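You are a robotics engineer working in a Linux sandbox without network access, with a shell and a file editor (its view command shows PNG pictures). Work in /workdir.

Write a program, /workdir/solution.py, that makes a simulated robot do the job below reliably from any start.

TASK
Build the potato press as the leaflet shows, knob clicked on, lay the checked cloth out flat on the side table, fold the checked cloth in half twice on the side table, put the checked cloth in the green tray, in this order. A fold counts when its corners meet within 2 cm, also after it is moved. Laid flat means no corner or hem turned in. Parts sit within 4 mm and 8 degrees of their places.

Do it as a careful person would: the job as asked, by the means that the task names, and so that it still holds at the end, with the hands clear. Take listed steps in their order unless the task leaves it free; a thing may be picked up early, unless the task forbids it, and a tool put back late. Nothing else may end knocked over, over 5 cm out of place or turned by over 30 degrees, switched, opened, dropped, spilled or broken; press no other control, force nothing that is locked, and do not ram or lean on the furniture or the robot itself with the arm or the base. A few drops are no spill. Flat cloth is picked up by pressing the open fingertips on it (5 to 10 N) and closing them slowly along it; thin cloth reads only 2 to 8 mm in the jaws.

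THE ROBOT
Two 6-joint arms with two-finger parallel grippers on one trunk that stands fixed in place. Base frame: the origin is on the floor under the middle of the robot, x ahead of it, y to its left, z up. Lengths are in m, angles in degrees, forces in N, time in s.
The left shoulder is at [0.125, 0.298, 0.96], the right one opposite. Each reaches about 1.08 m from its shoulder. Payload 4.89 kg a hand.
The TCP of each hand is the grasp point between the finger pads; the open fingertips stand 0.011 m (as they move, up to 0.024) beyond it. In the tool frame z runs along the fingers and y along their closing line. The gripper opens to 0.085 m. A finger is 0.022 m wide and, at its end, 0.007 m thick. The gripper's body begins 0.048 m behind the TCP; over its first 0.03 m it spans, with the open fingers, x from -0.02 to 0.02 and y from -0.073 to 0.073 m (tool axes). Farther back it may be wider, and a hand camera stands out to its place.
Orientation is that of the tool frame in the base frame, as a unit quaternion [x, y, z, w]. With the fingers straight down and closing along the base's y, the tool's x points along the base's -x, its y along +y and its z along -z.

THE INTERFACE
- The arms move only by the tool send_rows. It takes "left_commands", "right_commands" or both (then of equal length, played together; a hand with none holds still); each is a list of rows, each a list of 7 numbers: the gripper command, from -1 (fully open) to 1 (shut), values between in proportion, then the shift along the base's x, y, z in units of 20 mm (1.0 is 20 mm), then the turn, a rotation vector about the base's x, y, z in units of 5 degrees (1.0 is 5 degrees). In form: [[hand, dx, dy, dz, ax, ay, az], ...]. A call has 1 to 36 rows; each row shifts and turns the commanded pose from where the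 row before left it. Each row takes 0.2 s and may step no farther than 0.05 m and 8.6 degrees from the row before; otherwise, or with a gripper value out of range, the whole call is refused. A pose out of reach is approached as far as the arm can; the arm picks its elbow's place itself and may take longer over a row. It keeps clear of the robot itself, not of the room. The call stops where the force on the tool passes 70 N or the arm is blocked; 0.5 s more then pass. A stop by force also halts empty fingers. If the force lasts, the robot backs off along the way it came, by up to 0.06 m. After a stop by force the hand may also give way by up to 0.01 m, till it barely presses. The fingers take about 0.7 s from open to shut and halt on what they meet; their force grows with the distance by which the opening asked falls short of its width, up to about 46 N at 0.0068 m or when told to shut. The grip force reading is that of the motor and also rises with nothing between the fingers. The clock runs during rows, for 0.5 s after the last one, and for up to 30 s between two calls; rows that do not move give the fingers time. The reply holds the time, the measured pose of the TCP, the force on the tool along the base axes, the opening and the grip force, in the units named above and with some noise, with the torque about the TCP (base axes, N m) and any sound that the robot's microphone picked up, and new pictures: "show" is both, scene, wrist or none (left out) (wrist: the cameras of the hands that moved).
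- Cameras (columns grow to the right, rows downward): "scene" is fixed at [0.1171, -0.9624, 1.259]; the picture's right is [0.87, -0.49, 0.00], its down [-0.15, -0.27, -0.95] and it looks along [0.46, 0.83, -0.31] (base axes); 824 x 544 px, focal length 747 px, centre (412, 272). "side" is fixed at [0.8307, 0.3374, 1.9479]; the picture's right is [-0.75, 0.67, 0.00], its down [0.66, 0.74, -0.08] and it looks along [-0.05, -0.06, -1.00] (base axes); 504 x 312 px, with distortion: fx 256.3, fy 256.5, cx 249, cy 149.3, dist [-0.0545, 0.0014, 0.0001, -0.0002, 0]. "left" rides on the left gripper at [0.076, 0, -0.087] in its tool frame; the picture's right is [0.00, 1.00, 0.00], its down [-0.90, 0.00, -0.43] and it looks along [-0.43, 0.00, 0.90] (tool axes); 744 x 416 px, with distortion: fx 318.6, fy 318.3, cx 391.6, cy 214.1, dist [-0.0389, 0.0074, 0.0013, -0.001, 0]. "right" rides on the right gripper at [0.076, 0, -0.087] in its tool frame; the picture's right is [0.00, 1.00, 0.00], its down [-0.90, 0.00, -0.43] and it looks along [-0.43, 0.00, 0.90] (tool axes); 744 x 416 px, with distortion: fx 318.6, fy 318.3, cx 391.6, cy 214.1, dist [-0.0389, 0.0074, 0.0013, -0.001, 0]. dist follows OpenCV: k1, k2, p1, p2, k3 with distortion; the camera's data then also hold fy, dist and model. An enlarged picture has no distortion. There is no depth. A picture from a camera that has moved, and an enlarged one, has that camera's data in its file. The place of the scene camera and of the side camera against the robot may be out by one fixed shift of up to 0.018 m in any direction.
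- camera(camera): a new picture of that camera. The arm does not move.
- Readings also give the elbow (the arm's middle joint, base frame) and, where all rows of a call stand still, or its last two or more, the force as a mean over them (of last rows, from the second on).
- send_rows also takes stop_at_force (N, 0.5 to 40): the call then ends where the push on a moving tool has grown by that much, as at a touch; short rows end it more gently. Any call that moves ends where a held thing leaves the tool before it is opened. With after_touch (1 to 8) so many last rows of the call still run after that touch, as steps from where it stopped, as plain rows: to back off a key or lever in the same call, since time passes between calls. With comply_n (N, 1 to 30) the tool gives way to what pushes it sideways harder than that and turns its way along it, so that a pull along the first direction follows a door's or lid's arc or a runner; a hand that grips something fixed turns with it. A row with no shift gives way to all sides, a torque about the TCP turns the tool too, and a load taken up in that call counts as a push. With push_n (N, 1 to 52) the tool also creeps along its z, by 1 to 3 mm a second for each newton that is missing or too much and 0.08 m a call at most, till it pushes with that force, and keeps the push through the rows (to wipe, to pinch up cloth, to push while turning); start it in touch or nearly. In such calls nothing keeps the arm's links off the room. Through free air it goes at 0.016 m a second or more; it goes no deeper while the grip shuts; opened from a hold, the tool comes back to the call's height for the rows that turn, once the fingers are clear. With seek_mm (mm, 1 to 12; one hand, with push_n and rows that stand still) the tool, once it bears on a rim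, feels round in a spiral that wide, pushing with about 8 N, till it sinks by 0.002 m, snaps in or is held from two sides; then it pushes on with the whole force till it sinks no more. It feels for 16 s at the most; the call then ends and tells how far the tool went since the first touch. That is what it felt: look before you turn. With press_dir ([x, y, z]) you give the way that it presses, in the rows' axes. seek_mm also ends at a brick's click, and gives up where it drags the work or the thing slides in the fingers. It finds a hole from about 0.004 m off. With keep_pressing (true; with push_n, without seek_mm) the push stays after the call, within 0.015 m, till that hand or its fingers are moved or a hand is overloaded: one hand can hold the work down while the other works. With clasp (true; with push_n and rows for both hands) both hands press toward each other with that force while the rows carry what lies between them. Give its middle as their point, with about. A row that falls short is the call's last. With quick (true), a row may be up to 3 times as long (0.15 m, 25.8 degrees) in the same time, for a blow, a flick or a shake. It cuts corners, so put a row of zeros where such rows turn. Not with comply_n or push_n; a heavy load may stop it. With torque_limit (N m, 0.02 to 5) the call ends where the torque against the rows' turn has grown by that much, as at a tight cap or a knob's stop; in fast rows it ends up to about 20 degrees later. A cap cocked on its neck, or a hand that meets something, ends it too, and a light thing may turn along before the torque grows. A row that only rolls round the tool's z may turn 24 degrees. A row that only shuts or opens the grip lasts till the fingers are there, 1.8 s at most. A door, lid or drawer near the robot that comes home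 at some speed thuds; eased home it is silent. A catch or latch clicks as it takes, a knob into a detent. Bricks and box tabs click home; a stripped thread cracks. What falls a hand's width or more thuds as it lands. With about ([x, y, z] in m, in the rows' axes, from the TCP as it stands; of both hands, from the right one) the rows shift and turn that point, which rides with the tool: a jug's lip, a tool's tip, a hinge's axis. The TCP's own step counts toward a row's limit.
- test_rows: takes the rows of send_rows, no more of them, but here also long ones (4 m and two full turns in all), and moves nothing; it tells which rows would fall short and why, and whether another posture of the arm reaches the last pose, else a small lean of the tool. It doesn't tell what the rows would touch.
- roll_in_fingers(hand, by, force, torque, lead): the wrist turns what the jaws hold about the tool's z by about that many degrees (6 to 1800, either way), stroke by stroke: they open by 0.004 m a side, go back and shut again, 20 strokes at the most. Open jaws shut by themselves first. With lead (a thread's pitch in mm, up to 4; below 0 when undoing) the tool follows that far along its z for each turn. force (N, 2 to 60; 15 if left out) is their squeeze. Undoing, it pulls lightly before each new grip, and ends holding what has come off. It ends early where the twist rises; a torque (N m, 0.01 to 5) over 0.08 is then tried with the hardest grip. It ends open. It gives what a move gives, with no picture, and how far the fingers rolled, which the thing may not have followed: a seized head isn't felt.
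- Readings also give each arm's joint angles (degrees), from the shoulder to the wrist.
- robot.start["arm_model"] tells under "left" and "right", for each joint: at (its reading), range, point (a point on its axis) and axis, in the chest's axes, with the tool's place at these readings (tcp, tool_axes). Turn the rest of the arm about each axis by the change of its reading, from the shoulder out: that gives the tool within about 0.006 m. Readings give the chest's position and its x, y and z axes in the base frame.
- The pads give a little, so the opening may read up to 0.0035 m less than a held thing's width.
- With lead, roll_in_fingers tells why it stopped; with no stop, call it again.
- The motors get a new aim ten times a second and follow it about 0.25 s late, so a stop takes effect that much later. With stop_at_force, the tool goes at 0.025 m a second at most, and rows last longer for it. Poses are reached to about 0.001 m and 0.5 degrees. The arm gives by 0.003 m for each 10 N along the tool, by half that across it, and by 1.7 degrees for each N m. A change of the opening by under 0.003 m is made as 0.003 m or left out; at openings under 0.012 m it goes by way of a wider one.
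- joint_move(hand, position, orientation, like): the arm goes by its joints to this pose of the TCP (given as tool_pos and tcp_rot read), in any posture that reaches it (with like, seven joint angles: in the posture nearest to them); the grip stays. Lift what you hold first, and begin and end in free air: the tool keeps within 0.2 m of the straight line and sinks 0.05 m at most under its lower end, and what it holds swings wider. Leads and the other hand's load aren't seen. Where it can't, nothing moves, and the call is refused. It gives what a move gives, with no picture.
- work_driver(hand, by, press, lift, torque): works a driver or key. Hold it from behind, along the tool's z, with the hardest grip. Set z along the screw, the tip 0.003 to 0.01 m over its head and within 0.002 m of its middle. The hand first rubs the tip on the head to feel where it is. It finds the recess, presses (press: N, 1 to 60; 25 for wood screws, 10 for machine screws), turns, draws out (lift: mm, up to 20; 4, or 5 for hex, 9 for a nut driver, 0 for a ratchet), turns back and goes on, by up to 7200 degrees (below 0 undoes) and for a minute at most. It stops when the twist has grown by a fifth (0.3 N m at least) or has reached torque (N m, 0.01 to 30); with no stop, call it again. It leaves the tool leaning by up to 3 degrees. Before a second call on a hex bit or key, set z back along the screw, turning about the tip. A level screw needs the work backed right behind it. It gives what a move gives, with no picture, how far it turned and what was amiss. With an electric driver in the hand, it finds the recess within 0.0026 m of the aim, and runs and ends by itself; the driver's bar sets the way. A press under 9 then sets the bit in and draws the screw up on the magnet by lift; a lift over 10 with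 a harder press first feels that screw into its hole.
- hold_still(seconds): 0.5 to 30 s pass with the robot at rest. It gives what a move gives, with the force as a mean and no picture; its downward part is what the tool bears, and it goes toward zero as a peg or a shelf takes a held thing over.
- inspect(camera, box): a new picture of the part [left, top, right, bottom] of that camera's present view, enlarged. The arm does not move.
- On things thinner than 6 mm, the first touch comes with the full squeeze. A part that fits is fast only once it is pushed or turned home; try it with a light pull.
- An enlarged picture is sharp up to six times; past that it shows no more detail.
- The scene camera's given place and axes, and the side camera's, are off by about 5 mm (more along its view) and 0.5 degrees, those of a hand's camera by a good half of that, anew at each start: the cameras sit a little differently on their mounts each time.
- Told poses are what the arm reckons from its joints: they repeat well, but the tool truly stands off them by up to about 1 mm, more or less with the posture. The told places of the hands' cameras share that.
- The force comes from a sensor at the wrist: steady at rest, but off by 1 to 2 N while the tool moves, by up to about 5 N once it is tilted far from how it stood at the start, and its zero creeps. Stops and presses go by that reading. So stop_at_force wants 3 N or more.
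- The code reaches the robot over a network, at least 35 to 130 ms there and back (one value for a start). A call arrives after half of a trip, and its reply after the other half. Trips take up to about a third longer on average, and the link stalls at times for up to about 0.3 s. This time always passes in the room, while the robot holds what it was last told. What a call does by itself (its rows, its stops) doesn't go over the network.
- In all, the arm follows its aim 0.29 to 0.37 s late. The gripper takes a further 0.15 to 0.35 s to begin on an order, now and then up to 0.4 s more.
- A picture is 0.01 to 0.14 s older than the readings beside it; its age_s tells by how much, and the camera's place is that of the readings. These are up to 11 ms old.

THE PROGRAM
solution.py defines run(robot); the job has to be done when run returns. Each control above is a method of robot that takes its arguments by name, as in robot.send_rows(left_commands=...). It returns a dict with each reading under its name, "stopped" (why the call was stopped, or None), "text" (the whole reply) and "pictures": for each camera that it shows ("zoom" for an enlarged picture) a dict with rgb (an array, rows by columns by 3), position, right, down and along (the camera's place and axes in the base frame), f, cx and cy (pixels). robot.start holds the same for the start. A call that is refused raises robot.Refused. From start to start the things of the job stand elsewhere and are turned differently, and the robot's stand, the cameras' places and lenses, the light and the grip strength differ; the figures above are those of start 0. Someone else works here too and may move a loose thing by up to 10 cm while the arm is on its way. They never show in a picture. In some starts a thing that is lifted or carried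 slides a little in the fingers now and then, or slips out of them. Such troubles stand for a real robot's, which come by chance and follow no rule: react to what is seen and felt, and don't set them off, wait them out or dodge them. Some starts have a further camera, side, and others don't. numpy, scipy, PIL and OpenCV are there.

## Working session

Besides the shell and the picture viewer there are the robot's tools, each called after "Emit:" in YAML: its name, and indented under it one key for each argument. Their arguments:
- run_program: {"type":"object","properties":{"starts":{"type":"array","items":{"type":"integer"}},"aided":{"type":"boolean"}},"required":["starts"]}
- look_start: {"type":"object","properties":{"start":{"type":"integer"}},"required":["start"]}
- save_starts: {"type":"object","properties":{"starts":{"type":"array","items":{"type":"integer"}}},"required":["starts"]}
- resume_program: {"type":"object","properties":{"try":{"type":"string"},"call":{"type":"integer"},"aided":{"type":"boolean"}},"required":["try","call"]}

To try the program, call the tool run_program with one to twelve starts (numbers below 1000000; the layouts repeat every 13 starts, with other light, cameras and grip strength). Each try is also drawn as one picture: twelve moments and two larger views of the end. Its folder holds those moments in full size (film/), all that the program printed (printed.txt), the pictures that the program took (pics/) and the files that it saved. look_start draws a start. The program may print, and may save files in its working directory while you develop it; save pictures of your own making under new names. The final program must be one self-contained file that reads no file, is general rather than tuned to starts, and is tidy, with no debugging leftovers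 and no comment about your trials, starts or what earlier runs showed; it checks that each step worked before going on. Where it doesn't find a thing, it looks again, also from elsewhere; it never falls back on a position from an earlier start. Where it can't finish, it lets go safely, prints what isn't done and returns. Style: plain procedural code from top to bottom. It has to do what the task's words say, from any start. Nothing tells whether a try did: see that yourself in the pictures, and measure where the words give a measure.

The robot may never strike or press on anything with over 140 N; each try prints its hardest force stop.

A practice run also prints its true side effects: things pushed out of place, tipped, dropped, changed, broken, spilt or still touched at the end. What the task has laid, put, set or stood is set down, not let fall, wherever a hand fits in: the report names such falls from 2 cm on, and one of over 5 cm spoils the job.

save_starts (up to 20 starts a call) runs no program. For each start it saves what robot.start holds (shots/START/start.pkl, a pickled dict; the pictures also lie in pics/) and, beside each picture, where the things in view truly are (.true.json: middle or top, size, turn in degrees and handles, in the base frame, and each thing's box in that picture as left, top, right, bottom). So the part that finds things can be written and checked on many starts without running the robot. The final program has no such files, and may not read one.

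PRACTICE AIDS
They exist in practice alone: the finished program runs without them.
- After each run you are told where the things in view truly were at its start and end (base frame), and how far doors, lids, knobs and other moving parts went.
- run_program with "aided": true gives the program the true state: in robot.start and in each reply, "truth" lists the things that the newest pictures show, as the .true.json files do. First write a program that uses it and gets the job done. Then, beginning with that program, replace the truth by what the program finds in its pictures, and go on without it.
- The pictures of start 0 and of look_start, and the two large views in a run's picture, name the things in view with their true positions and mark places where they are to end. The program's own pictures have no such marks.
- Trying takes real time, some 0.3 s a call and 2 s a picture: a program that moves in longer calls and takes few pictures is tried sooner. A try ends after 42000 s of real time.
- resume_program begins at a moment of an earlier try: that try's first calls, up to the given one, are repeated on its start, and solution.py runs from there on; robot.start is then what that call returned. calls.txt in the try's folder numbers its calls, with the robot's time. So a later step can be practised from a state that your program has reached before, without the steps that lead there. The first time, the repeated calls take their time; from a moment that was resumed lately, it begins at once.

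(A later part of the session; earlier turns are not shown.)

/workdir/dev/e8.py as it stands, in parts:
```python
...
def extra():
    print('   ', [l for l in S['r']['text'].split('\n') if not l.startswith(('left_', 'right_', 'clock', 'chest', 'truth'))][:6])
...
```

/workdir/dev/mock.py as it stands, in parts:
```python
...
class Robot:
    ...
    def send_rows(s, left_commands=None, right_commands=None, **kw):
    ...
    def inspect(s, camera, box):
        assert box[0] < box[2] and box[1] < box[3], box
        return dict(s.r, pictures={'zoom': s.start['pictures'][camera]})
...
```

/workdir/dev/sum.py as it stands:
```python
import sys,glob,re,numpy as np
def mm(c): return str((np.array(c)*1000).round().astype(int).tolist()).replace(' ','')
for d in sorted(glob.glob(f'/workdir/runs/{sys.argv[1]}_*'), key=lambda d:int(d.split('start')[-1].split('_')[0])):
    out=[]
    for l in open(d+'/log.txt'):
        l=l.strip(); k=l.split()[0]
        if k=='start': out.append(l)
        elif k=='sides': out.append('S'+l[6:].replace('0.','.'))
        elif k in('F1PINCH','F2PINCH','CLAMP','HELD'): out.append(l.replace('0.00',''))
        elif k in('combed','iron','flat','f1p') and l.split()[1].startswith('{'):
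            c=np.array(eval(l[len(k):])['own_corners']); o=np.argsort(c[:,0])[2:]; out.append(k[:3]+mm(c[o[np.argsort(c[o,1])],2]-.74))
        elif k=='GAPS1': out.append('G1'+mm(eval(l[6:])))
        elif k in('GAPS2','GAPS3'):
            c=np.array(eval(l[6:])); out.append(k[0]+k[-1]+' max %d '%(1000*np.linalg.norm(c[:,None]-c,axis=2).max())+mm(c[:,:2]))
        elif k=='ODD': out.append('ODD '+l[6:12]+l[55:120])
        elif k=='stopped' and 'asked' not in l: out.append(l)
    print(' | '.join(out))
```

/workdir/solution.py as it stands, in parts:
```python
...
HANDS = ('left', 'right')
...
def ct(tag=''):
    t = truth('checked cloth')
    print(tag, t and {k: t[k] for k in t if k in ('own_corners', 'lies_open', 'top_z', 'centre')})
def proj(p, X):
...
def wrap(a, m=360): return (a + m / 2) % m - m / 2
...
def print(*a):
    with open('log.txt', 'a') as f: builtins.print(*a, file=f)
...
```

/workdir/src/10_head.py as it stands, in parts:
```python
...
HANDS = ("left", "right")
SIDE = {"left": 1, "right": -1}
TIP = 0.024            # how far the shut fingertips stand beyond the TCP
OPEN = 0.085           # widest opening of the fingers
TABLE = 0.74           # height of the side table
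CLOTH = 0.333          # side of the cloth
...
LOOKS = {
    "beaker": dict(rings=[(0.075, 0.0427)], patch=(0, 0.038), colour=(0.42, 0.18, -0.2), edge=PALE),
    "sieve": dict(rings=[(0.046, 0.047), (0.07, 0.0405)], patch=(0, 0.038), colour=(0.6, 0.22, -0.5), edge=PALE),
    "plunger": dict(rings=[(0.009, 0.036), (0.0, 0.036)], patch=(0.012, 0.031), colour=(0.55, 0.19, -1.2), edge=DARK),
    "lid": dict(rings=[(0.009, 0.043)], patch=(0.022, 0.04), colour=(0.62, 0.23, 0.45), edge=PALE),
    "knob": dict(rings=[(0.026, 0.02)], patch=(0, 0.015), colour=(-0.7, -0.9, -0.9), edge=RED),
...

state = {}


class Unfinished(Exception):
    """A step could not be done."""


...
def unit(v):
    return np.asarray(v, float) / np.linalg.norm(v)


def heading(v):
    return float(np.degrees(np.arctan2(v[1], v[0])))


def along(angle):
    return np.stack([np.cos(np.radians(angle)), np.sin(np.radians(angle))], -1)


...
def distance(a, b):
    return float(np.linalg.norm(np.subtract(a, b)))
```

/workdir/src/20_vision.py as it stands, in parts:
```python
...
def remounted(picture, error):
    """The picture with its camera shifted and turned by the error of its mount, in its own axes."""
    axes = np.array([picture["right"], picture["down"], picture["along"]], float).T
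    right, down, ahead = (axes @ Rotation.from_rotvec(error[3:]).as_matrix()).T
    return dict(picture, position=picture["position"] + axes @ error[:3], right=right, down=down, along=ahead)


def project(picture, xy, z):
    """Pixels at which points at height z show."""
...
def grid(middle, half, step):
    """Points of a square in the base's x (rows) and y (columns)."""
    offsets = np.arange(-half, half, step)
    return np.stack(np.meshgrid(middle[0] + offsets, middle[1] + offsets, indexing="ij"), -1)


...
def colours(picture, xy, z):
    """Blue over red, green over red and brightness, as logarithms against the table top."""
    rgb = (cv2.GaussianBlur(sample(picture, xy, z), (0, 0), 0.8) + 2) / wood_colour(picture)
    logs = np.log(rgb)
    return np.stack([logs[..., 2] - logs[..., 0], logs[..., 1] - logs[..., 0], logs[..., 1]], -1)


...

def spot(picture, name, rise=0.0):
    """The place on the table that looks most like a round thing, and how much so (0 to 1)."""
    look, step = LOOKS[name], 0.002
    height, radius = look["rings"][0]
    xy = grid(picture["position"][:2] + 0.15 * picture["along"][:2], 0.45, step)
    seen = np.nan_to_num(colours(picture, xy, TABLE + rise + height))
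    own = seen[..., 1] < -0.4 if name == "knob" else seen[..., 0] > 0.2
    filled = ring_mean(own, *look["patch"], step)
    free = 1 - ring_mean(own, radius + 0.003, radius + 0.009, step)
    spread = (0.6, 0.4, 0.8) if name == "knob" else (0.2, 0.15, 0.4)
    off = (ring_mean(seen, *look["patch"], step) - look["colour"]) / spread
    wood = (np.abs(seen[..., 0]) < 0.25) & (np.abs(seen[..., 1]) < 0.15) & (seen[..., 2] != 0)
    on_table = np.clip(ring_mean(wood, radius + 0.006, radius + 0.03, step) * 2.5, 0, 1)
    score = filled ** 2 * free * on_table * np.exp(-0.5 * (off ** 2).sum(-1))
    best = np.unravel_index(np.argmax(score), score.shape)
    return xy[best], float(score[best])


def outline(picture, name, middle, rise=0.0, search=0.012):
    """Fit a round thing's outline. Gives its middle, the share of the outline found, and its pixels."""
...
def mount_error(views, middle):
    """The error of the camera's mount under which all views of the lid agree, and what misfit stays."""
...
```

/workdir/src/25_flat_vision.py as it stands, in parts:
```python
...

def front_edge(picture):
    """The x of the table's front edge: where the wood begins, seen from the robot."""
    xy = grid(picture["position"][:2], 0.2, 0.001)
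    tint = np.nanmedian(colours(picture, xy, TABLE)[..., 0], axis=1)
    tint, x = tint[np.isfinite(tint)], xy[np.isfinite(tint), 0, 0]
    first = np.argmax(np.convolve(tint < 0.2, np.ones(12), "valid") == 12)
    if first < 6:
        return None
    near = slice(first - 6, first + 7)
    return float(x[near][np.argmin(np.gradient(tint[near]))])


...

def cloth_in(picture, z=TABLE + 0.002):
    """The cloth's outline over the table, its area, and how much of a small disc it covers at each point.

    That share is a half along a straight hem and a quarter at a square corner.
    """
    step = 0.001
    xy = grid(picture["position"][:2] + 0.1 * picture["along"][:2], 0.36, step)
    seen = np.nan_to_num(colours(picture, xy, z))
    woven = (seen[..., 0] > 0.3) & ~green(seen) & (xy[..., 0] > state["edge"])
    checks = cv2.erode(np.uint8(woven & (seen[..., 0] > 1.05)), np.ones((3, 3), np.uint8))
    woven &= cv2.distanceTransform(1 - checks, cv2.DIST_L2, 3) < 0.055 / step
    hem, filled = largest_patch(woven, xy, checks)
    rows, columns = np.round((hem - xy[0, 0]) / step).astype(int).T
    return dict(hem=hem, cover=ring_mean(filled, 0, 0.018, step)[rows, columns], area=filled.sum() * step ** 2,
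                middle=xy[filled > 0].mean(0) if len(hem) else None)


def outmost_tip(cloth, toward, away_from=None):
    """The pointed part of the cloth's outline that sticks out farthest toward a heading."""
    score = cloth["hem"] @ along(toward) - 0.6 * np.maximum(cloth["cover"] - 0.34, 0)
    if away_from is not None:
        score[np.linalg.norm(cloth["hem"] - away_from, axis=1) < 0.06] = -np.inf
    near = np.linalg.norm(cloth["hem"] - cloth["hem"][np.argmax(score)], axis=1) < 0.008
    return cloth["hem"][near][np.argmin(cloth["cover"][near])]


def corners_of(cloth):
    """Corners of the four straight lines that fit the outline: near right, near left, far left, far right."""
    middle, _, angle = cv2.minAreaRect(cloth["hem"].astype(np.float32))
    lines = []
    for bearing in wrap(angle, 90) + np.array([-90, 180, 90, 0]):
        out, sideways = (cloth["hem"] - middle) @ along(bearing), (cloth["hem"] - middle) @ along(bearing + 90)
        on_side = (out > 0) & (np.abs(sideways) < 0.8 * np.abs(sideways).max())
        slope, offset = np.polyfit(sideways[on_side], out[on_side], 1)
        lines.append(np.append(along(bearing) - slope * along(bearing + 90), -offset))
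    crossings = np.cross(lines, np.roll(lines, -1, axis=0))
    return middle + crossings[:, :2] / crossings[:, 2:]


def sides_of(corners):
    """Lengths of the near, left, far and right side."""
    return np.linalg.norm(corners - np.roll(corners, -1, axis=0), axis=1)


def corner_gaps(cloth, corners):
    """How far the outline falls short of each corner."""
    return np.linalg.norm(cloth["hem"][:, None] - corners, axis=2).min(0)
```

```bash
cd /workdir; python dev/sum.py 011 | cut -c1-620
```

```text
start 0 iron 0 0.05 0.016 | fla[1,2] | S[.29  .332 .333 .258] .95 | stopped stopped in row 4 (left hand): the force on the tool passed its limit at 136 N (the readings are from after the stop); the commanded pose is now the measured one | fla[19,3] | S[.332 .32  .314 .331] 1.0 | F1PINCH 23 23 | f1p[10,2] | G1[[-10,1,2],[-14,51,9]] | F2PINCH 23 32 | G2 max 103 [[16,-26],[17,-53],[-15,35],[-17,45]] | CLAMP 2 32 | HELD 2 32 | G3 max 125 [[-5,-50],[35,-56],[9,60],[-38,46]]
start 1 iron 1 0.08 0.016 | fla[17,8] | S[.313 .222 .333 .262] .81 | com[17,14] | iro[7,5] | fla[15,10] | S[.325 .33  .336 .326] 1.0 | F1PINCH 24 24 | f1p[15,10] | G1[[-7,-1,9],[-19,41,7]] | F2PINCH 79 92 | G2 max 67 [[11,0],[13,-40],[-14,18],[-11,23]] | CLAMP 92 73 | HELD 29 44 | G3 max 74 [[16,-2],[30,-30],[-23,16],[-23,16]]
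start 3 iron 2 0.05 0.016 | fla[17,6] | S[.301 .269 .334 .234] .87 | com[11,13] | iro[1,0] | fla[9,5] | S[.334 .324 .322 .323] .98 | F1PINCH 25 25 | f1p[9,4] | G1[[2,3,6],[0,14,10]] | F2PINCH 47 51 | G2 max 17 [[1,1],[4,-8],[1,5],[-7,2]] | CLAMP 15 25 | HELD 04 25 | stopped stopped in row 17 (left hand): the held thing left the tool; the commanded pose is now the measured one | G3 max 94 [[-44,-26],[13,-13],[34,27],[-4,14]]
start 8 iron 0 0.08 0.016 | fla[7,19] | S[.305 .325 .333 .326] .97 | fla[17,8] | S[.329 .32  .33  .33 ] .98 | F1PINCH 23 23 | f1p[15,4] | G1[[-11,5,-1],[-13,39,1]] | F2PINCH 99 3 | G2 max 105 [[21,-34],[23,-50],[-20,39],[-23,45]] | CLAMP 19 0.0 | HELD 19 0.0 | G3 max 239 [[-75,88],[-99,40],[94,-78],[80,-50]]
start 13 iron 2 0.08 0.022 | fla[4,2] | S[.301 .319 .332 .242] .92 | com[3,12] | iro[5,1] | fla[3,9] | S[.333 .336 .333 .332] 1.0 | F1PINCH 23 23 | f1p[3,8] | G1[[4,4,0],[0,9,9]] | F2PINCH 43 43 | G2 max 17 [[4,0],[4,-6],[1,4],[-8,3]] | CLAMP 5 43 | HELD 43 4 | G3 max 27 [[1,2],[8,1],[5,6],[-16,-7]]
start 14 iron 0 0.05 0.022 | fla[9,14] | S[.31  .225 .332 .272] .84 | fla[12,9] | S[.332 .331 .332 .33 ] 1.0 | F1PINCH 23 23 | f1p[12,9] | G1[[0,3,5],[1,7,7]] | F2PINCH 32 37 | G2 max 14 [[5,-5],[4,-2],[-1,6],[-8,1]] | CLAMP 28 39 | HELD 28 37 | G3 max 43 [[12,-3],[17,3],[-3,11],[-24,-10]]
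start 16 iron 1 0.08 0.022 | fla[1,6] | S[.292 .326 .333 .238] .94 | com[15,16] | iro[8,5] | fla[15,13] | S[.332 .329 .329 .33 ] .98 | F1PINCH 24 24 | f1p[15,11] | G1[[3,3,4],[-2,4,11]] | F2PINCH 48 4 | G2 max 17 [[6,-3],[4,-2],[2,2],[-10,2]] | CLAMP 19 16 | HELD 24 16 | G3 max 210 [[-96,-42],[-74,-29],[99,38],[70,32]]
start 21 iron 2 0.05 0.022 | fla[12,22] | S[.298 .322 .333 .313] .97 | com[11,1] | iro[5,0] | fla[10,1] | S[.329 .33  .32  .328] 1.0 | F1PINCH 27 23 | f1p[10,1] | G1[[5,10,0],[0,7,3]] | F2PINCH 34 53 | G2 max 11 [[4,-3],[5,-2],[-1,3],[-6,2]] | CLAMP 3 3 | HELD 27 3 | G3 max 20 [[2,-2],[5,-8],[3,5],[-11,4]]
start 26 iron 1 0.05 0.028 | fla[16,2] | S[.298 .318 .333 .248] .93 | com[11,12] | iro[5,4] | fla[10,10] | S[.333 .327 .325 .33 ] 1.0 | F1PINCH 24 24 | f1p[11,10] | G1[[4,4,0],[1,8,14]] | F2PINCH 41 35 | G2 max 23 [[7,-4],[5,-7],[1,6],[-14,5]] | CLAMP 49 41 | HELD 43 41 | G3 max 57 [[12,4],[19,-1],[5,10],[-37,-12]]
start 27 iron 2 0.08 0.028 | fla[19,15] | S[.303 .239 .331 .269] .87 | com[11,12] | iro[2,0] | fla[9,7] | S[.334 .329 .329 .337] 1.0 | F1PINCH 23 23 | f1p[9,7] | G1[[-1,3,4],[-1,10,9]] | F2PINCH 56 5 | G2 max 14 [[2,-1],[3,-5],[-1,5],[-3,1]] | CLAMP 53 43 | HELD 5 43 | G3 max 21 [[0,1],[8,-2],[4,4],[-13,-3]]
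start 29 iron 0 0.05 0.028 | fla[14,22] | S[.28  .293 .334 .242] .9 | fla[14,4] | S[.331 .331 .331 .331] .99 | F1PINCH 22 22 | f1p[13,4] | G1[[4,1,7],[-1,9,6]] | F2PINCH 59 52 | G2 max 17 [[5,-3],[6,-4],[-2,7],[-10,1]] | CLAMP 41 41 | HELD 41 41 | G3 max 19 [[0,-3],[4,-6],[6,4],[-11,5]]
start 34 iron 1 0.08 0.028 | fla[12,2] | S[.288 .319 .333 .259] .95 | com[17,11] | iro[15,3] | fla[14,7] | S[.329 .329 .334 .327] 1.0 | F1PINCH 24 24 | f1p[14,6] | G1[[13,-12,2],[0,3,8]] | F2PINCH 4 35 | G2 max 34 [[7,18],[7,-16],[3,-7],[-18,4]] | CLAMP 4 4 | HELD 35 35 | G3 max 37 [[15,12],[2,-16],[2,-10],[-20,14]]
```

```bash
cd /workdir
python - <<'EOF'
import re
s=open('src/10_head.py').read()
s=s.replace('''OPEN = 0.085 ''','''ARM_BASE = {"left": np.array([0.06, 0.42, 0.96]), "right": np.array([0.06, -0.42, 0.96])}
DOWN = Rotation.from_quat([0, 1, 0, 0])
OPEN = 0.085 ''') if False else s
s=s.replace('''SIDE = {"left": 1, "right": -1}
''','''SIDE = {"left": 1, "right": -1}
ARM_BASE = {"left": np.array([0.06, 0.42, 0.96]), "right": np.array([0.06, -0.42, 0.96])}
FINGERS_DOWN = Rotation.from_quat([0, 1, 0, 0])
''')
s=s.replace('''
state = {}
''','''
# The parts in the leaflet's order. top, grip: heights of its top and of the fingertips on it; opening,
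# width: of the fingers before and after they shut; rise: how much higher it sits in the press than on
# the table; onto: what the press looks like before, with the rise and the top of that.
PARTS = {
    "sieve": dict(top=0.07, grip=0.042, opening=0.085, width=0.0805, rise=0.03, onto=("beaker", 0.0, 0.075)),
    "plunger": dict(top=0.098, grip=0.06, opening=0.04, width=0.0177, rise=0.033, onto=("sieve", 0.03, 0.1)),
    "lid": dict(top=0.022, grip=0.0115, opening=0.05, width=0.0347, rise=0.094, onto=("filled sieve", 0.03, 0.131)),
    "knob": dict(top=0.03, grip=0.008, opening=0.058, width=0.0397, rise=0.119, onto=("lid", 0.094, 0.131)),
}
ABOVE_PRESS = TABLE + 0.165  # the fingertips pass over everything at this height
LOOKOUTS = ((0.73, 0.5), (0.76, 0.15), (0.84, 0.62), (0.76, -0.1), (0.9, 0.35))

state = {}
''')
s=s.replace('class Unfinished(Exception):\n    """A step could not be done."""','class Failed(Exception):\n    """A step did not work."""')
open('src/10_head.py','w').write(s)
EOF
cat > src/30_arms.py <<'EOF'
# ---------------------------------------------------------------- arms

def turn_of(hand):
    return Rotation.from_quat(state["now"][hand + "_tcp_rot"])


def tcp(hand):
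    return np.array(state["now"][hand + "_tool_pos"], float)


def tip(hand):
    return tcp(hand) + turn_of(hand).apply([0, 0, TIP])


def width(hand):
    return state["now"][hand + "_grip_width"]


def leant(turn, lean, toward):
    """A turn of the hand, leant so that the fingers point toward a heading."""
    return Rotation.from_rotvec(lean * np.append(along(toward - 90), 0), degrees=True) * turn


def spare_reach(hand, point, turn):
    """How much farther the arm could stretch with its fingertips at this pose."""
    fingers = turn.apply([0, 0, 1])
    wrist = point - (0.242 + TIP) * fingers - ARM_BASE[hand]
    swing = heading(wrist) + SIDE[hand] * np.degrees(np.arcsin(0.134 / np.hypot(*wrist[:2])))
    across = np.append(along(swing + 90), 0)
    forearm_end = wrist - 0.1 * unit(np.cross(fingers, across))
    return 0.816 - np.linalg.norm(forearm_end - (forearm_end @ across) * across)


def pose(hand, xy, z, yaw, lean=0.0, toward=0.0, give=None):
    """Fingertips at a place, turned by yaw and leant toward a heading.

    Where the arm needs it to reach, the hand leans further: away from the arm's base, or toward `give`.
    """
    point = np.array([xy[0], xy[1], z], float)
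    turn = leant(Rotation.from_euler("z", yaw, degrees=True) * FINGERS_DOWN, lean, toward)
    give = heading(point - ARM_BASE[hand]) if give is None else give
    more = next((angle for angle in range(0, 60, 2) if spare_reach(hand, point, leant(turn, angle, give)) > 0.012), 60)
    return point, leant(turn, more, give)


def shifted(hand, *shifts):
    """Poses that lie by these shifts from the hand's present one."""
    return [(tip(hand) + shift, turn_of(hand)) for shift in shifts]


def grip_command(opening):
    return float(np.clip(1 - 2 * opening / OPEN, -1, 1))


def send(rows, **options):
    """Play rows for one hand or both. Tells whether a touch that was asked for ended them."""
    count = len(next(iter(rows.values())))
    for first in range(0, count, 36):
        commands = {hand + "_commands": rows[hand][first:first + 36] for hand in rows}
        state["now"] = state["robot"].send_rows(**commands, **options)
        stopped = state["now"]["stopped"]
        if stopped and "stop_at_force" in options and "asked" in stopped:
            return True
        if stopped:
            raise Failed(stopped)
    return False


def move(paths, step=0.05, opening=None, **options):
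    """Take hands through lists of poses, together. Tells whether a touch that was asked for ended the way."""
    rows = {hand: [] for hand in paths}
    last = {hand: (tcp(hand), turn_of(hand)) for hand in paths}
    if opening is not None:
        state["opening"].update(dict.fromkeys(paths, opening))
    for poses in zip(*paths.values()):
        legs = {}
        for hand, (point, turn) in zip(paths, poses):
            point = point - turn.apply([0, 0, TIP])
            legs[hand] = point - last[hand][0], (turn * last[hand][1].inv()).as_rotvec(degrees=True)
            last[hand] = point, turn
        count = 1 + int(max(max(np.linalg.norm(shift) / step, np.linalg.norm(swing) / 8) for shift, swing in legs.values()))
        for hand, (shift, swing) in legs.items():
            row = [grip_command(state["opening"][hand]), *(shift / count / 0.02).tolist(), *(swing / count / 5).tolist()]
            rows[hand] += [row] * count
    if send(rows, **options):
        return True
    if any(distance(tcp(hand), last[hand][0]) > 0.015 for hand in paths):
        raise Failed("an arm fell short of its aim")
    return False


def set_fingers(hands, openings, **options):
    """Take the fingers through some openings, a row each, while the hands stay."""
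    state["opening"].update(dict.fromkeys(hands, openings[-1]))
    send({hand: [[grip_command(opening)] + [0.0] * 6 for opening in openings] for hand in hands}, **options)


def press_down(hands, force, rows, **options):
    set_fingers(hands, [0.0] * rows, push_n=force, press_dir=[0, 0, -1], **options)


def rise_to(hands, z):
    move({hand: shifted(hand, [0, 0, max(z - tip(hand)[2], 0)]) for hand in hands})


def park(hand):
    """Take a hand back from the table, out of the other's way."""
    place = (0.55, -0.3) if hand == "right" else (0.55, 0.5)
    if distance(tip(hand)[:2], place) > 0.01:
        rise_to([hand], ABOVE_PRESS)
        move({hand: [pose(hand, place, TABLE + 0.25, 0)]}, opening=OPEN)


def look(middle=None, z=TABLE, half=None):
    """A picture from the left hand's camera: all of it, or enlarged round a place."""
    if middle is None:
        picture = state["robot"].camera(camera="left")["pictures"]["left"]
    else:
        first, turn, point = state["camera"]
        change = turn_of("left") * turn.inv()
        camera = dict(first, position=tcp("left") + change.apply(first["position"] - point),
                      **{axis: change.apply(first[axis]) for axis in ("right", "down", "along")})
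        pixel = project(camera, middle, z)
        size = half * camera["f"] / ((np.append(middle, z) - camera["position"]) @ camera["along"])
        box = np.clip([pixel - size, pixel + size], 0, first["rgb"].shape[1::-1])
        picture = state["robot"].inspect(camera="left", box=box.astype(int).ravel().tolist())["pictures"]["zoom"]
    return remounted(picture, state["mount"])


def look_over(middle, z, yaw, ahead, depth, half, opening=None):
    """Bring the left camera `depth` above a place and `ahead` before it, and take an enlarged picture."""
    move({"left": [pose("left", middle + (0.076 - ahead) * along(yaw), z + depth - 0.111, yaw)]}, opening=opening)
    return look(middle, z, half)


def search(what, recognise, lookouts):
    """Look from one place after another until something is recognised in the picture."""
    rise_to(["left"], ABOVE_PRESS)
    for place in lookouts:
        move({"left": [pose("left", place, TABLE + 0.39, 0)]}, opening=OPEN)
        found = recognise(look())
        if found is not None:
            return found
    raise Failed(f"the {what} is not to be seen")


EOF
cat > src/40_press.py <<'EOF'
# ---------------------------------------------------------------- the press

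def find_parts(name, rise=0.0, others=()):
    """Roughly where a round thing is, and where those of the others are that show in the same picture."""
    def recognise(picture):
        middle, score = spot(picture, name, rise)
        if score > 0.3:
            return middle, [place for place, score in (spot(picture, other) for other in others) if score > 0.3]

    return search(name, recognise, LOOKOUTS)


def calibrate():
    """Learn how the left camera sits on its mount, from four views of the lid."""
    z = TABLE + LOOKS["lid"]["rings"][0][0]
    for _ in range(4):
        middle, _ = find_parts("lid")
        views = []
        for yaw, ahead, depth in ((80, 0, 0.27), (80, 0.085, 0.23), (-80, 0.085, 0.23), (-80, 0, 0.27)):
            picture = look_over(middle, z, yaw, ahead, depth, 0.07)
            middle, share, pixels = outline(picture, "lid", middle, search=0.016)
            if share < 0.6:
                break
            views.append((picture, pixels))
        else:
            error, misfit = mount_error(views, middle)
            if misfit < 0.0005:
                state["mount"] = error
                return
    raise Failed("the views of the lid do not agree")


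def free_yaw(middle, others):
    """The turn of the hand over a part that keeps its fingers and camera farthest from other things."""
    def room(yaw):
        outermost = middle + np.array([0.06, 0.06, -0.085])[:, None] * along(yaw + np.array([90, -90, 0]))
        nearest = min(distance(point, other) for point in outermost for other in others)
        return min(nearest, 0.1) - 1e-4 * abs(yaw + 45)

    return max(range(-90, 90, 15), key=room)


def take(name, middle, rise, others):
    """Grip a part. Gives its place and the height of the fingertips over its foot."""
    part = PARTS[name]
    top = TABLE + rise + part["top"]
    yaw = free_yaw(middle, others) if others else -80
    depth = max(0.22, ABOVE_PRESS + 0.111 - top)
    picture = look_over(middle, top, yaw, 0.04, depth, LOOKS[name]["rings"][0][1] + 0.03, part["opening"])
    middle, share, _ = outline(picture, name, middle, rise, 0.015)
    if share < 0.55:
        raise Failed(f"the {name} is not where it was")

    grasp = pose("left", middle, TABLE + rise + part["grip"], yaw)
    move({"left": [(np.append(middle, z), grasp[1]) for z in (max(ABOVE_PRESS, top + 0.03), top + 0.012)]}, step=0.03)
    again, share, _ = outline(look(), name, middle, rise, 0.008)
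    if share < 0.6 or distance(again, middle) > 0.003:
        raise Failed(f"the {name} has moved")
    if move({"left": [grasp]}, step=0.01, stop_at_force=6) and tip("left")[2] > grasp[0][2] + 0.004:
        raise Failed(f"the fingers met something over the {name}")
    set_fingers(["left"], [0.0])
    state["taken from"] = tip("left"), turn_of("left")
    check_held(name)
    return tip("left")[2] - TABLE - rise


def check_held(name):
    if abs(width("left") - PARTS[name]["width"]) > 0.004:
        raise Failed(f"the {name} is not in the fingers")


def let_go(name):
    set_fingers(["left"], [min(OPEN, PARTS[name]["width"] + 0.016)])
    state["taken from"] = None
    move({"left": shifted("left", [0, 0, 0.04])}, step=0.025)


def put_back(name):
    """Set a part that is still in the fingers down where it was taken, and free the hand."""
    if state["taken from"] and width("left") > 0.008:
        point, turn = state["taken from"]
        z = max(tip("left")[2], point[2]) if distance(tip("left")[:2], point[:2]) < 0.005 else point[2] + 0.15
        rise_to(["left"], z)
        move({"left": [(np.append(point[:2], z), turn), (point + [0, 0, min(0.025, z - point[2])], turn)]}, step=0.03)
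        move({"left": [(point - [0, 0, 0.005], turn)]}, step=0.005, stop_at_force=5)
    let_go(name)


def aim_at_press(name, z, turn):
    """With a part in hand at height z, find the middle of what it goes onto."""
    onto, rise, top = PARTS[name]["onto"]
    beside = 0.06 * unit(turn.apply([-1, 0, 0])[:2])
    for _ in range(3):
        move({"left": [(np.append(state["press"] + beside, z), turn)]}, step=0.04)
        check_held(name)
        picture = look(state["press"], TABLE + top, 0.065)
        middle, share, _ = outline(picture, onto, state["press"], rise, 0.015)
        if share > 0.55:
            state["press"] = middle
            if name in ("lid", "knob"):
                pin, share, _ = outline(picture, "pin", middle, PARTS["plunger"]["rise"], 0.004)
                return pin if share > 0.6 and distance(pin, middle) < 0.004 else middle
            return middle
        move({"left": shifted("left", np.append(beside, 0.06))})
        middle, score = spot(look(), onto, rise, near=state["press"])
        if score < 0.1:
            break
        state["press"] = middle
    state["press"] = None
    raise Failed("the press is not where it was")


def put_on(name, grip):
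    """Carry the part in hand to the press and lower it till it sits; the knob is pressed till it clicks."""
    part = PARTS[name]
    clear = TABLE + part["onto"][2] + grip
    seat = TABLE + part["rise"] + grip
    turn = pose("left", state["press"], seat, -80)[1] if turn_of("left").apply([0, 0, 1])[2] < -0.999 else turn_of("left")
    move({"left": shifted("left", [0, 0, max(clear + 0.04, TABLE + 0.115 + grip) - tip("left")[2]])}, step=0.04)
    check_held(name)
    for _ in range(3):
        aim = aim_at_press(name, tip("left")[2], turn)
        move({"left": [(np.append(aim, z), turn) for z in (clear + 0.03, clear + 0.012)]}, step=0.03)
        check_held(name)
        touched = move({"left": [(np.append(aim, seat - 0.008), turn)]}, step=0.005, stop_at_force=5)
        if touched and tip("left")[2] > seat + 0.004:
            press_down(["left"], 10, 3, seek_mm=5)
        if touched and -0.006 < tip("left")[2] - seat < 0.02 and (name != "knob" or click()):
            return
        move({"left": shifted("left", [0, 0, clear + 0.04 - tip("left")[2]])}, step=0.02)
    raise Failed(f"the {name} does not go into its place")


def click():
    """Press the knob home. Tells whether it was heard to click."""
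    for force in (35, 52):
        if "snap" not in state["now"]["text"]:
            press_down(["left"], force, 10)
    return "snap" in state["now"]["text"]


def sits_in_press(name):
    """Look whether a part stands at its height and in the middle of the press."""
    part = PARTS[name]
    rise_to(["left"], ABOVE_PRESS)
    picture = look_over(state["press"], TABLE + part["rise"] + part["top"], -80, 0.02, 0.19, 0.07, OPEN)
    middle, share, _ = outline(picture, "pin" if name == "plunger" else name, state["press"], part["rise"], 0.006)
    return share > 0.55 and distance(middle, state["press"]) < 0.004


def build_press():
    calibrate()
    names = list(PARTS)
    for index, name in enumerate(names):
        part, on_press, trouble = PARTS[name], False, None
        for _ in range(6):
            try:
                if state["press"] is None:
                    state["press"], _ = find_parts(*part["onto"][:2])
                if on_press:
                    on_press = False
                    grip = take(name, state["press"], part["rise"], [])
                else:
                    middle, others = find_parts(name, others=names[index + 1:])
                    grip = take(name, middle, 0.0, others + [state["press"]])
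                put_on(name, grip)
                let_go(name)
                if sits_in_press(name):
                    break
                on_press, trouble = True, f"the {name} does not sit right"
            except Failed as reason:
                trouble = reason
                put_back(name)
        else:
            raise Failed(trouble)


def make_room():
    """Slide the press to the left, in the fork of the open fingers, where it stands in the cloth's way."""
    for _ in range(4):
        press, goal = state["press"], state["tray side"] + 0.56
        if press[1] > goal - 0.02:
            return
        way = np.clip(heading((state["edge"] + 0.19 - press[0], goal - press[1])), 80, 100)
        end = press + along(way) * (goal - press[1]) / along(way)[1]

        def fork(behind, z):
            return pose("left", behind, z, way - 180, 45, way)

        rise_to(["left"], ABOVE_PRESS)
        move({"left": [fork(press - 0.07 * along(way), ABOVE_PRESS + 0.03)]}, opening=0.06)
        move({"left": [fork(press - 0.07 * along(way), TABLE + z) for z in (0.05, 0.018)]}, step=0.025)
        move({"left": [fork(end - 0.038 * along(way), TABLE + 0.018)]}, step=0.012)
        move({"left": [fork(end - 0.075 * along(way), z) for z in (TABLE + 0.02, ABOVE_PRESS + 0.03)]}, step=0.03)

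        picture = look_over(end, TABLE + PARTS["lid"]["rise"], -80, 0.02, 0.24, 0.08, OPEN)
        state["press"], share, _ = outline(picture, "lid", end, PARTS["lid"]["rise"], 0.02)
        if share < 0.55:
            state["press"], _ = find_parts("lid", PARTS["lid"]["rise"])
    raise Failed("the press stays in the cloth's way")


EOF
python - <<'EOF'
s=open('/workdir/src/20_vision.py').read()
s=s.replace('''def spot(picture, name, rise=0.0):
    """The place on the table that looks most like a round thing, and how much so (0 to 1)."""''','''def spot(picture, name, rise=0.0, near=None):
    """The place that looks most like a round thing, and how much so (0 to 1)."""''')
s=s.replace('''    xy = grid(picture["position"][:2] + 0.15 * picture["along"][:2], 0.45, step)
    seen = np.nan_to_num(colours(picture, xy, TABLE + rise + height))''','''    xy = grid(picture["position"][:2] + 0.15 * picture["along"][:2], 0.45, step) if near is None else grid(near, 0.19, step)
    seen = np.nan_to_num(colours(picture, xy, TABLE + rise + height))''')
s=s.replace('''    axes = np.array([picture["right"], picture["down"], picture["along"]], float).T''','''    axes = np.array([picture["right"], picture["down"], picture["along"]], float).T''')
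open('/workdir/src/20_vision.py','w').write(s)
EOF
```

```text
(no output)
```

```bash
cd /workdir; cat > src/50_cloth.py <<'EOF'
# ---------------------------------------------------------------- the cloth

def find_tray():
    """Note the tray's middle, the heading of its sides, and the y that its leftmost part has."""
    park("right")
    state["tray"], angle = search("green tray", tray_in, ((0.74, 0.0), (0.7, -0.1), (0.8, 0.1)) + LOOKOUTS)
    state["tray heading"] = wrap(angle + 10, 90) - 10
    state["tray side"] = state["tray"][1] + (TRAY / 2 - 0.015) * np.abs(along(angle)).sum() + 0.015


def find_cloth(y):
    """Look for the cloth, first about this y, then closely from straight above it."""
    def recognise(picture):
        cloth = cloth_in(picture)
        return cloth["hem"] if cloth["area"] > 0.01 else None

    park("right")
    hem = search("cloth", recognise, ((state["edge"] + 0.12, y),) + LOOKOUTS)
    middle, size = (hem.min(0) + hem.max(0)) / 2, np.ptp(hem, axis=0).max()
    point = np.array([hem[:, 0].min() + 0.09, middle[1], TABLE + max(0.25, 1.45 * size - 0.111)])
    while spare_reach("left", point, FINGERS_DOWN) < 0.012:
        point[0] -= 0.01
    move({"left": [(point, FINGERS_DOWN)]})
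    cloth = cloth_in(look(middle, TABLE, size / 2 + 0.05))
    if cloth["area"] < 0.01:
        raise Failed("the cloth is not where it was")
    return cloth


def pinch(spots, bite, thinnest=0.0009, thickest=0.012):
    """Press the open fingertips on the cloth and shut them slowly along it. spots: place and yaw by hand."""
    paths = {}
    for hand, (place, yaw) in spots.items():
        outward = yaw if abs(wrap(yaw - heading(place - ARM_BASE[hand][:2]))) < 90 else yaw + 180
        paths[hand] = [pose(hand, place, TABLE + z, yaw, give=outward) for z in (0.12, 0.06, 0.03, 0.014, 0.005)]
    move({hand: path[:2] for hand, path in paths.items()}, opening=bite)
    move({hand: path[2:] for hand, path in paths.items()}, step=0.02)
    set_fingers(spots, [bite, bite, *np.arange(bite - 0.005, 0.0115, -0.005), 0, 0, 0], push_n=7, press_dir=[0, 0, -1])
    move({hand: shifted(hand, [0, 0, 0.02]) for hand in spots}, step=0.02)
    check_cloth_held(spots, thinnest, thickest)


def check_cloth_held(hands, thinnest=0.0009, thickest=0.02):
    if not all(thinnest < width(hand) < thickest for hand in hands):
        raise Failed("the cloth is not in the fingers as it should be")


def release(hands, opening=0.04):
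    set_fingers(hands, [opening])
    move({hand: shifted(hand, [0, 0, 0.012], [0, 0, 0.03], [0, 0, 0.08]) for hand in hands})


def give_up_hold():
    """Lay whatever the fingers still hold of the cloth on the table, and let go of it."""
    hands = [hand for hand in HANDS if state["opening"][hand] == 0]
    if not hands:
        return
    middle = np.mean([tip(hand) for hand in hands], axis=0)
    if middle[2] > TABLE + 0.06 and max(width(hand) for hand in hands) > 0.0009:
        way = ((max(middle[0], state["edge"] + 0.1), TABLE + 0.12), (state["edge"] + 0.38, TABLE + 0.02))
        sideways = state["tray side"] + 0.19 - middle[1]
        move({hand: [pose(hand, tip(hand)[:2] + [x - middle[0], sideways], z, yaw_of(hand)) for x, z in way]
              for hand in hands}, step=0.04)
    release(hands)


def take_tips(cloth):
    """Pinch the tips that stick out of the crumpled cloth to the left and toward the robot.

    Gives the yaws at which they hang untwisted, or None if the left one had first to be drawn out.
    """
    left = outmost_tip(cloth, 100)
    right = outmost_tip(cloth, 157, away_from=left)
    inward = unit(cloth["middle"] - left)
    yaw = wrap(heading(inward) + 90, 180)
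    pinch({"left": (left + 0.016 * inward, yaw)}, 0.04)
    if distance(left, right) < 0.17:
        place = tip("left")[:2] + (0.215 - distance(left, right)) * along(70)
        move({"left": [pose("left", place, TABLE + 0.008, yaw)]}, step=0.02)
        release(["left"])
        return None
    across = unit((cloth["middle"] - right) * [1, 0.5])
    pinch({"right": (right + 0.015 * across, (heading(across) + 35) / 2)}, 0.04)
    return {"left": wrap(yaw - 70 - heading(inward)), "right": 50}


def take_near_corners(cloth, bite, inset):
    """Pinch the two corners next to the robot, one finger of each hand at the hem."""
    corners = {hand: outmost_tip(cloth, 180 - 45 * SIDE[hand]) for hand in HANDS}
    if distance(*corners.values()) < 0.17:
        return take_tips(cloth)
    inward = heading(corners["left"] - corners["right"]) - 90
    pinch({hand: (corners[hand] + 0.013 * along(inward - 90 * SIDE[hand]) + (inset + bite / 2) * along(inward),
                  inward - 90 * SIDE[hand]) for hand in HANDS}, bite, thickest=0.0065)
    return {"left": -90, "right": 90}


def spread(yaws, end):
    """Hang the cloth before the table, stretch it, and draw it up over the edge till the hands are `end` in."""
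    edge, y = state["edge"], state["tray side"] + CLOTH / 2 + 0.022
    half = np.clip(distance(tip("left"), tip("right")) / 2, 0.095, 0.13)

    def both(way):
        return {hand: [pose(hand, (edge + x, y + SIDE[hand] * half), TABLE + z, yaws[hand]) for x, z in way] for hand in HANDS}

    lift = {hand: [pose(hand, tip(hand)[:2] - [0.03, 0], TABLE + 0.16, yaws[hand])] for hand in HANDS}
    move({hand: lift[hand] + path for hand, path in both(((0.025, 0.34), (-0.055, 0.32))).items()})
    check_cloth_held(HANDS)
    wider = {hand: shifted(hand, [0, SIDE[hand] * (0.16 - half), 0]) for hand in HANDS}
    taut = move(wider, step=0.005, stop_at_force=4)
    check_cloth_held(HANDS)
    half = (tip("left")[1] - tip("right")[1]) / 2 - 0.001 * taut
    move(both(((-0.045, 0.1), (0.045, 0.04), (end - 0.02, 0.015), (end, 0.007))))
    check_cloth_held(HANDS)
    set_fingers(HANDS, [0.025])
    move(both(((end + 0.015, 0.009), (end + 0.035, 0.012), (end + 0.04, 0.027), (end + 0.02, 0.08))))


def smooth_far_corners(corners):
    """Stroke the two far corners outward with shut fingers and press them flat."""
    places = {"left": corners[2], "right": corners[3]}
    outward = {hand: unit(places[hand] - corners.mean(0)) for hand in HANDS}
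    way = ((0.06, 0.14), (0.06, 0.06), (0.05, 0.014), (0.03, 0.01), (0.02, 0.006), (0.011, 0.0045))
    move({hand: [pose(hand, places[hand] - back * outward[hand], TABLE + z, heading(outward[hand]) - 90 * SIDE[hand])
                 for back, z in way] for hand in HANDS}, opening=0.0)
    press_down(HANDS, 5, 8)
    move({hand: shifted(hand, [0, 0, 0.02], [0, 0, 0.08]) for hand in HANDS})


def lies_square(cloth, corners):
    """Whether the cloth shows its whole size, square to the table's edge and clear of it and of the tray."""
    return (cloth["area"] > 0.955 * CLOTH ** 2 and np.abs(sides_of(corners) - CLOTH - 0.002).max() < 0.014
            and abs(corners[0, 0] - corners[1, 0]) < 0.04 and corners[:, 0].min() > state["edge"] + 0.003
            and state["tray side"] - 0.005 < corners[:, 1].min() < state["tray side"] + 0.06)


def lay_flat():
    """Spread the cloth out till nothing is turned in. Gives its corners."""
    strokes, trouble = 0, "the cloth does not come flat"
    for attempt in range(14):
        try:
            cloth = find_cloth(state["tray side"] + 0.19)
            if cloth["area"] < 0.55 * CLOTH ** 2:
                yaws = take_tips(cloth)
            else:
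                corners = corners_of(cloth)
                gaps = corner_gaps(cloth, corners)
                if strokes is not None and lies_square(cloth, corners) and gaps[:2].max() < 0.01 and state["squared"]:
                    if strokes > 0 and gaps[2:].max() < 0.008:
                        return corners
                    if strokes < 2:
                        smooth_far_corners(corners)
                        strokes += 1
                        continue
                yaws = take_near_corners(cloth, *((0.035, -0.005), (0.045, -0.002))[state["misses"] % 2])
            if yaws:
                state["squared"] = yaws["right"] == 90
                spread(yaws, 0.33 if state["squared"] else 0.345)
                strokes = 0
        except Failed as reason:
            trouble = reason
            state["misses"] += 1
            give_up_hold()
    raise Failed(trouble)


def fold_once(corners):
    """Lift the cloth by the middles of its near and far hems and lay it down doubled. Gives the strip's corners."""
    near, far = corners[:2].mean(0), corners[2:].mean(0)
    inward = unit(far - near)
    pinch({"left": (far - 0.016 * inward, heading(corners[2] - corners[3]) - 90),
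           "right": (near + 0.015 * inward, heading(corners[1] - corners[0]) - 90)}, 0.05, thickest=0.0045)
    side, half = state["tray side"], distance(tip("left"), tip("right")) / 2
    lift = {hand: [pose(hand, tip(hand)[:2], TABLE + 0.08, yaw_of(hand))] for hand in HANDS}
    move(lift, step=0.03)
    probe("f1lift")
    way = ((0.21, 0.18), (0.31, 0.18), (0.32, 0.155), (0.27, 0.125), (0.22, 0.08), (0.16, 0.035), (0.11, 0.015), (0.06, 0.008))
    move({hand: [pose(hand, (state["edge"] + 0.19 + SIDE[hand] * half, side + y), TABLE + z, 0) for y, z in way]
          for hand in HANDS}, step=0.03)
    check_cloth_held(HANDS)
    release(HANDS)

    cloth = find_cloth(side + 0.12)
    corners = corners_of(cloth)
    if np.abs(sides_of(corners) - [0.17, 0.342, 0.17, 0.342]).max() > 0.014:
        raise Failed("the corners of the first fold do not meet")
    return corners


def abreast(middle, z, half, lean, toward=0.0):
    """Poses of both hands side by side, `half` from a place, the cameras outward, leant toward a heading."""
    return {hand: pose(hand, middle + SIDE[hand] * half * along(toward + 90), z, toward - 90 * SIDE[hand], lean, toward)
            for hand in HANDS}


def move_abreast(poses, **options):
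    move({hand: [pair[hand] for pair in poses] for hand in HANDS}, **options)


def draw_back(opening):
    """Open the fingers a little and draw both hands back along them."""
    move({hand: shifted(hand, *[[0, 0, 0.004]] * 3) for hand in HANDS}, opening=opening)
    move({hand: shifted(hand, *np.outer([-0.015, -0.035, -0.08], turn_of(hand).apply([0, 0, 1]))) for hand in HANDS}, step=0.03)


def fold_again(corners):
    """Lift the strip by its middle and lay it down doubled, the new fold just over the table's edge."""
    edge, y = state["edge"], state["tray side"] + 0.14
    open_side, fold_side = corners[1:3].mean(0), corners[[0, 3]].mean(0)
    inward = unit(fold_side - open_side)
    yaw = heading(corners[2:].mean(0) - corners[:2].mean(0))
    pinch({"left": (open_side + 0.018 * inward, yaw - 90), "right": (fold_side - 0.022 * inward, yaw + 90)}, 0.05, 0.0028)
    half = distance(tip("left"), tip("right")) / 2
    move({hand: [pose(hand, tip(hand)[:2], TABLE + 0.18, -90 * SIDE[hand])] for hand in HANDS}, step=0.04)
    way = ((0.275, 0.18, 10), (0.285, 0.16, 15), (0.225, 0.125, 15), (0.165, 0.07, 25), (0.105, 0.032, 38),
           (0.06, 0.018, 50), (0.03, 0.013, 62), (0.0, 0.011, 70), (-0.001, 0.005, 70))
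    move_abreast([abreast((edge + x, y), TABLE + z, half, lean) for x, z, lean in way], step=0.03)
    check_cloth_held(HANDS, 0.0028)
    probe("f2laid")
    draw_back(0.02)

    cloth = find_cloth(y)
    return cloth


def put_in_tray(cloth):
    """Take the folded cloth by the fold that overhangs the table and draw it over the far rim into the tray."""
    edge, half = state["edge"], 0.064
    across = cloth["hem"][cloth["hem"][:, 0] < edge + 0.03, 1]
    y = (across.min() + across.max()) / 2
    find_tray()
    rise_to(HANDS, ABOVE_PRESS)
    move({hand: [pose(hand, (edge - 0.01, y + SIDE[hand] * 0.12), TABLE + 0.2, -90 * SIDE[hand], 30)] for hand in HANDS}, opening=0.05)
    move_abreast([abreast((edge + x, y), TABLE + z, half, 72) for x, z in ((-0.055, 0.04), (-0.04, 0.002), (-0.002, -0.004))], step=0.04)
    probe("clamp0")
    for x, z, opening in ((0.0, 0.002, 0.03), (0.001, 0.005, 0.015)):
        move_abreast([abreast((edge + x, y), TABLE + z, half, 72)], step=0.003, opening=opening)
    set_fingers(HANDS, [0.0])
    probe("clamp1")
    check_cloth_held(HANDS, 0.003)

    tray, toward = state["tray"], state["tray heading"]
    lift = [abreast((edge + x, y), TABLE + z, half, lean) for x, z, lean in ((0.005, 0.03, 68), (0.085, 0.14, 45), (0.125, 0.2, 40))]
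    over = [abreast((tray + (edge + 0.125, y)) / 2, TABLE + 0.21, half, 40, toward / 2)]
    move_abreast(lift + over, step=0.04)
    check_cloth_held(HANDS, 0.003)
    probe("carry")
    way = ((0.12, 0.2), (0.125, 0.15), (0.09, 0.12), (0.04, 0.075), (0.0, 0.04), (-0.03, 0.018), (-0.05, 0.011))
    move_abreast([abreast(tray + s * along(toward), FLOOR + z, half, 42, toward) for s, z in way], step=0.03)
    check_cloth_held(HANDS, 0.003)
    probe("intray")
    draw_back(0.016)
    find_cloth(tray[1])


def probe(name):
    pass


EOF
cat > src/60_run.py <<'EOF'
# ---------------------------------------------------------------- the job

def begin(robot):
    state.update({"robot": robot, "now": robot.start, "mount": np.zeros(6), "press": None, "taken from": None,
                  "opening": dict.fromkeys(HANDS, OPEN), "squared": False, "misses": 0})
    state["camera"] = robot.camera(camera="left")["pictures"]["left"], turn_of("left"), tcp("left")
    park("right")


def run(robot):
    begin(robot)
    try:
        build_press()
        state["edge"] = search("table's edge", front_edge, ((0.72, 0.1),) + LOOKOUTS)
        find_tray()
        make_room()
        put_in_tray(fold_again(fold_once(lay_flat())))
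    except Failed as reason:
        print("Not done:", reason)
        give_up_hold()
    for hand in HANDS:
        park(hand)
EOF
python - <<'EOF'
s=open('/workdir/src/30_arms.py').read()
s=s.replace('''def leant(turn''','''def yaw_of(hand):
    return heading(turn_of(hand).apply([0, 1, 0])) - 90


def leant(turn''',1)
open('/workdir/src/30_arms.py','w').write(s)
EOF
cat > dev/wrap.py <<'EOF'


# ================================================================ dev only: logging proxy
import pickle as _pk, sys as _sys, os as _os, traceback as _tb, functools as _ft, warnings as _w
_D = dict(n=0, truth=None, depth=0, calls=0)
def log(*a):
    with open('log.txt', 'a') as f: f.write(' '.join(str(x) for x in a) + '\n')
def _r(v, k=1000): return str((np.array(v, float) * k).round().astype(int).tolist()).replace(' ', '')
def startno(): return int(_os.getcwd().split('start')[-1].split('_')[0])
def _true(name):
    for t in _D['truth'] or []:
        if t['name'] == name: return t
def _who():
    f = _sys._getframe(2); out = []
    while f and f.f_code.co_name != '_solution_run':
        if not f.f_code.co_name.startswith(('_', '<')): out.append(f.f_code.co_name)
        f = f.f_back
    return out
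def _cloth(tag):
    t = _true('checked cloth')
    if t and 'own_corners' in t: log('CLOTH', tag, t.get('lies_open'), _r(np.array(t['own_corners']) - [0, 0, .74]))
class _Proxy:
    def __init__(s, r): s._r = r; s.start = r.start; s.Refused = r.Refused
    def __getattr__(s, k):
        fn = getattr(s._r, k)
        def _call(**kw):
            r = fn(**kw); who = _who(); _D['calls'] += 1
            if k in ('camera', 'inspect'):
                _D['truth'] = r.get('truth'); _D['n'] += 1
                p = list(r['pictures'].values())[0]
                tag = _D.pop('tag', None) or '-'.join([w for w in who if w not in ('look', 'look_over', 'search', 'run')][:2]).replace('_', '')+('Z' if k == 'inspect' else '')
                _pk.dump(dict(p, truth=r.get('truth'), mount=state.get('mount'), edge=state.get('edge'), now={a: b for a, b in state['now'].items() if a not in ('pictures', 'truth', 'text')}), open(f"p{_D['n']:03d}_{tag}.pkl", 'wb'))
                log('  pic', _D['n'], tag, 'call', _D['calls'])
                if 'findcloth' in tag and k == 'inspect': _cloth(tag)
            elif k == 'send_rows':
                hs = [h for h in HANDS if h + '_commands' in kw]
                odd = [l[:150] for l in r['text'].split('\n') if 'reach' in l or 'short' in l or 'meet' in l or 'heard' in l or 'felt' in l]
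                log('  %.1f #%d' % (r['clock'], _D['calls']), '/'.join([w for w in who if w not in ('send', 'move', 'run')][:3]), len(kw[hs[0] + '_commands']),
                    *['%s %s F%s w%.1f' % (h[0], _r(np.array(r[h + '_tool_pos']) + Rotation.from_quat(r[h + '_tcp_rot']).apply([0, 0, TIP])), _r(r[h + '_force'], 1), 1000 * r[h + '_grip_width']) for h in hs],
                    ('STOP ' + r['stopped'][:110]) if r['stopped'] else '', ('ODD ' + str(odd)) if odd else '')
            return r
        return _call
def _trace(name, show=lambda v: ''):
    fn = globals()[name]
    @_ft.wraps(fn)
    def _w(*a, **k):
        try: v = fn(*a, **k)
        except Failed as e: log('FAIL', name, [x for x in a if isinstance(x, str)], e); raise
        log('OK', name, [x for x in a if isinstance(x, str)], show(v)); return v
    globals()[name] = _w
def _f(v): return np.round(v, 4).tolist() if v is not None else None
for _n in ('take', 'put_on', 'sits_in_press', 'aim_at_press', 'click', 'lies_square', 'corners_of', 'corner_gaps', 'sides_of', 'front_edge', 'outmost_tip'): _trace(_n, lambda v: _f(np.array(v, float)) if v is not None else '')
for _n in ('build_press', 'make_room', 'lay_flat', 'fold_once', 'fold_again', 'put_in_tray', 'take_tips', 'take_near_corners', 'spread', 'smooth_far_corners', 'pinch', 'give_up_hold', 'put_back'):
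    if _n in globals(): _trace(_n)
_trace('outline', lambda v: (_f(v[0]), round(v[1], 2))); _trace('spot', lambda v: (_f(v[0]), round(v[1], 2)))
_trace('mount_error', lambda v: (_f(v[0]), round(v[1], 5))); _trace('tray_in', lambda v: v and (_f(v[0]), round(v[1], 1)))
_trace('cloth_in', lambda v: round(v['area'] / CLOTH ** 2, 3))
def probe(name):
    for cam in PROBES.get(name, ()):
        _D['tag'] = name + cam[0]
        if cam == 'scene':
            if 'scene' not in _D: _D['scene'] = state['robot']._r.camera(camera='scene')['pictures']['scene']; _D['calls'] += 1
            c = _D['scene']; m = (tip('left') + tip('right')) / 2; m[2] = max(0.76, m[2] - 0.06); u = project(c, m[:2] + [0.04, 0], m[2]); s = 0.18 * c['f'] / ((m - c['position']) @ c['along'])
            b = np.clip([u - [s, .6 * s], u + [s, .6 * s]], 0, c['rgb'].shape[1::-1]).astype(int).ravel().tolist()
            if b[2] > b[0] + 20 and b[3] > b[1] + 20: state['robot'].inspect(camera='scene', box=b)
            else: state['robot'].camera(camera='scene')
        else: state['robot'].camera(camera=cam)
    if name in PROBES: _cloth(name)
PROBES = dict(f1lift=('left', 'right'), f2laid=('scene',), clamp0=('left',), clamp1=('left',), carry=('scene',), intray=('left', 'scene'))
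_solution_run = run
def run(robot):
    try: (globals().get('experiment') or _solution_run)(_Proxy(robot))
    except Exception: log('CRASH', _tb.format_exc()); print(_tb.format_exc()[-600:])
    log('END', state['now']['clock'])
EOF
cat > dev/build.sh <<'EOF'
#!/bin/bash
# build.sh            -> final ; build.sh dev [extra.py] -> with logging proxy
cd /workdir
if [ "$1" = dev ]; then cat src/*.py dev/wrap.py $2 > solution.py; else cat src/*.py > solution.py; fi
python -m py_compile solution.py && rm -rf __pycache__ && wc -l solution.py
EOF
chmod +x dev/build.sh
cat > dev/x_press.py <<'EOF'
def experiment(robot):
    begin(robot)
    try:
        build_press()
        state["edge"] = search("table's edge", front_edge, ((0.72, 0.1),) + LOOKOUTS)
        find_tray()
        make_room()
        c = find_cloth(state['tray side'] + 0.19)
        if startno() % 2:
            for z in (0.735, 0.72):
                move({'left': [pose('left', (0.55, 0.2), 0.9, -90, 40), pose('left', (0.57, 0.2), z, -90, 72)]}, opening=0.0)
                move({'left': [pose('left', (0.61, 0.2), z, -90, 72)]}, step=0.002, stop_at_force=3); log('EDGE', z, tip('left'), state['edge'])
                move({'left': shifted('left', [-0.03, 0, 0])})
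    except Failed as reason:
        print("Not done:", reason)
EOF
dev/build.sh dev dev/x_press.py; python -m pyflakes solution.py 2>/dev/null | head
```

```text
1018 solution.py
```

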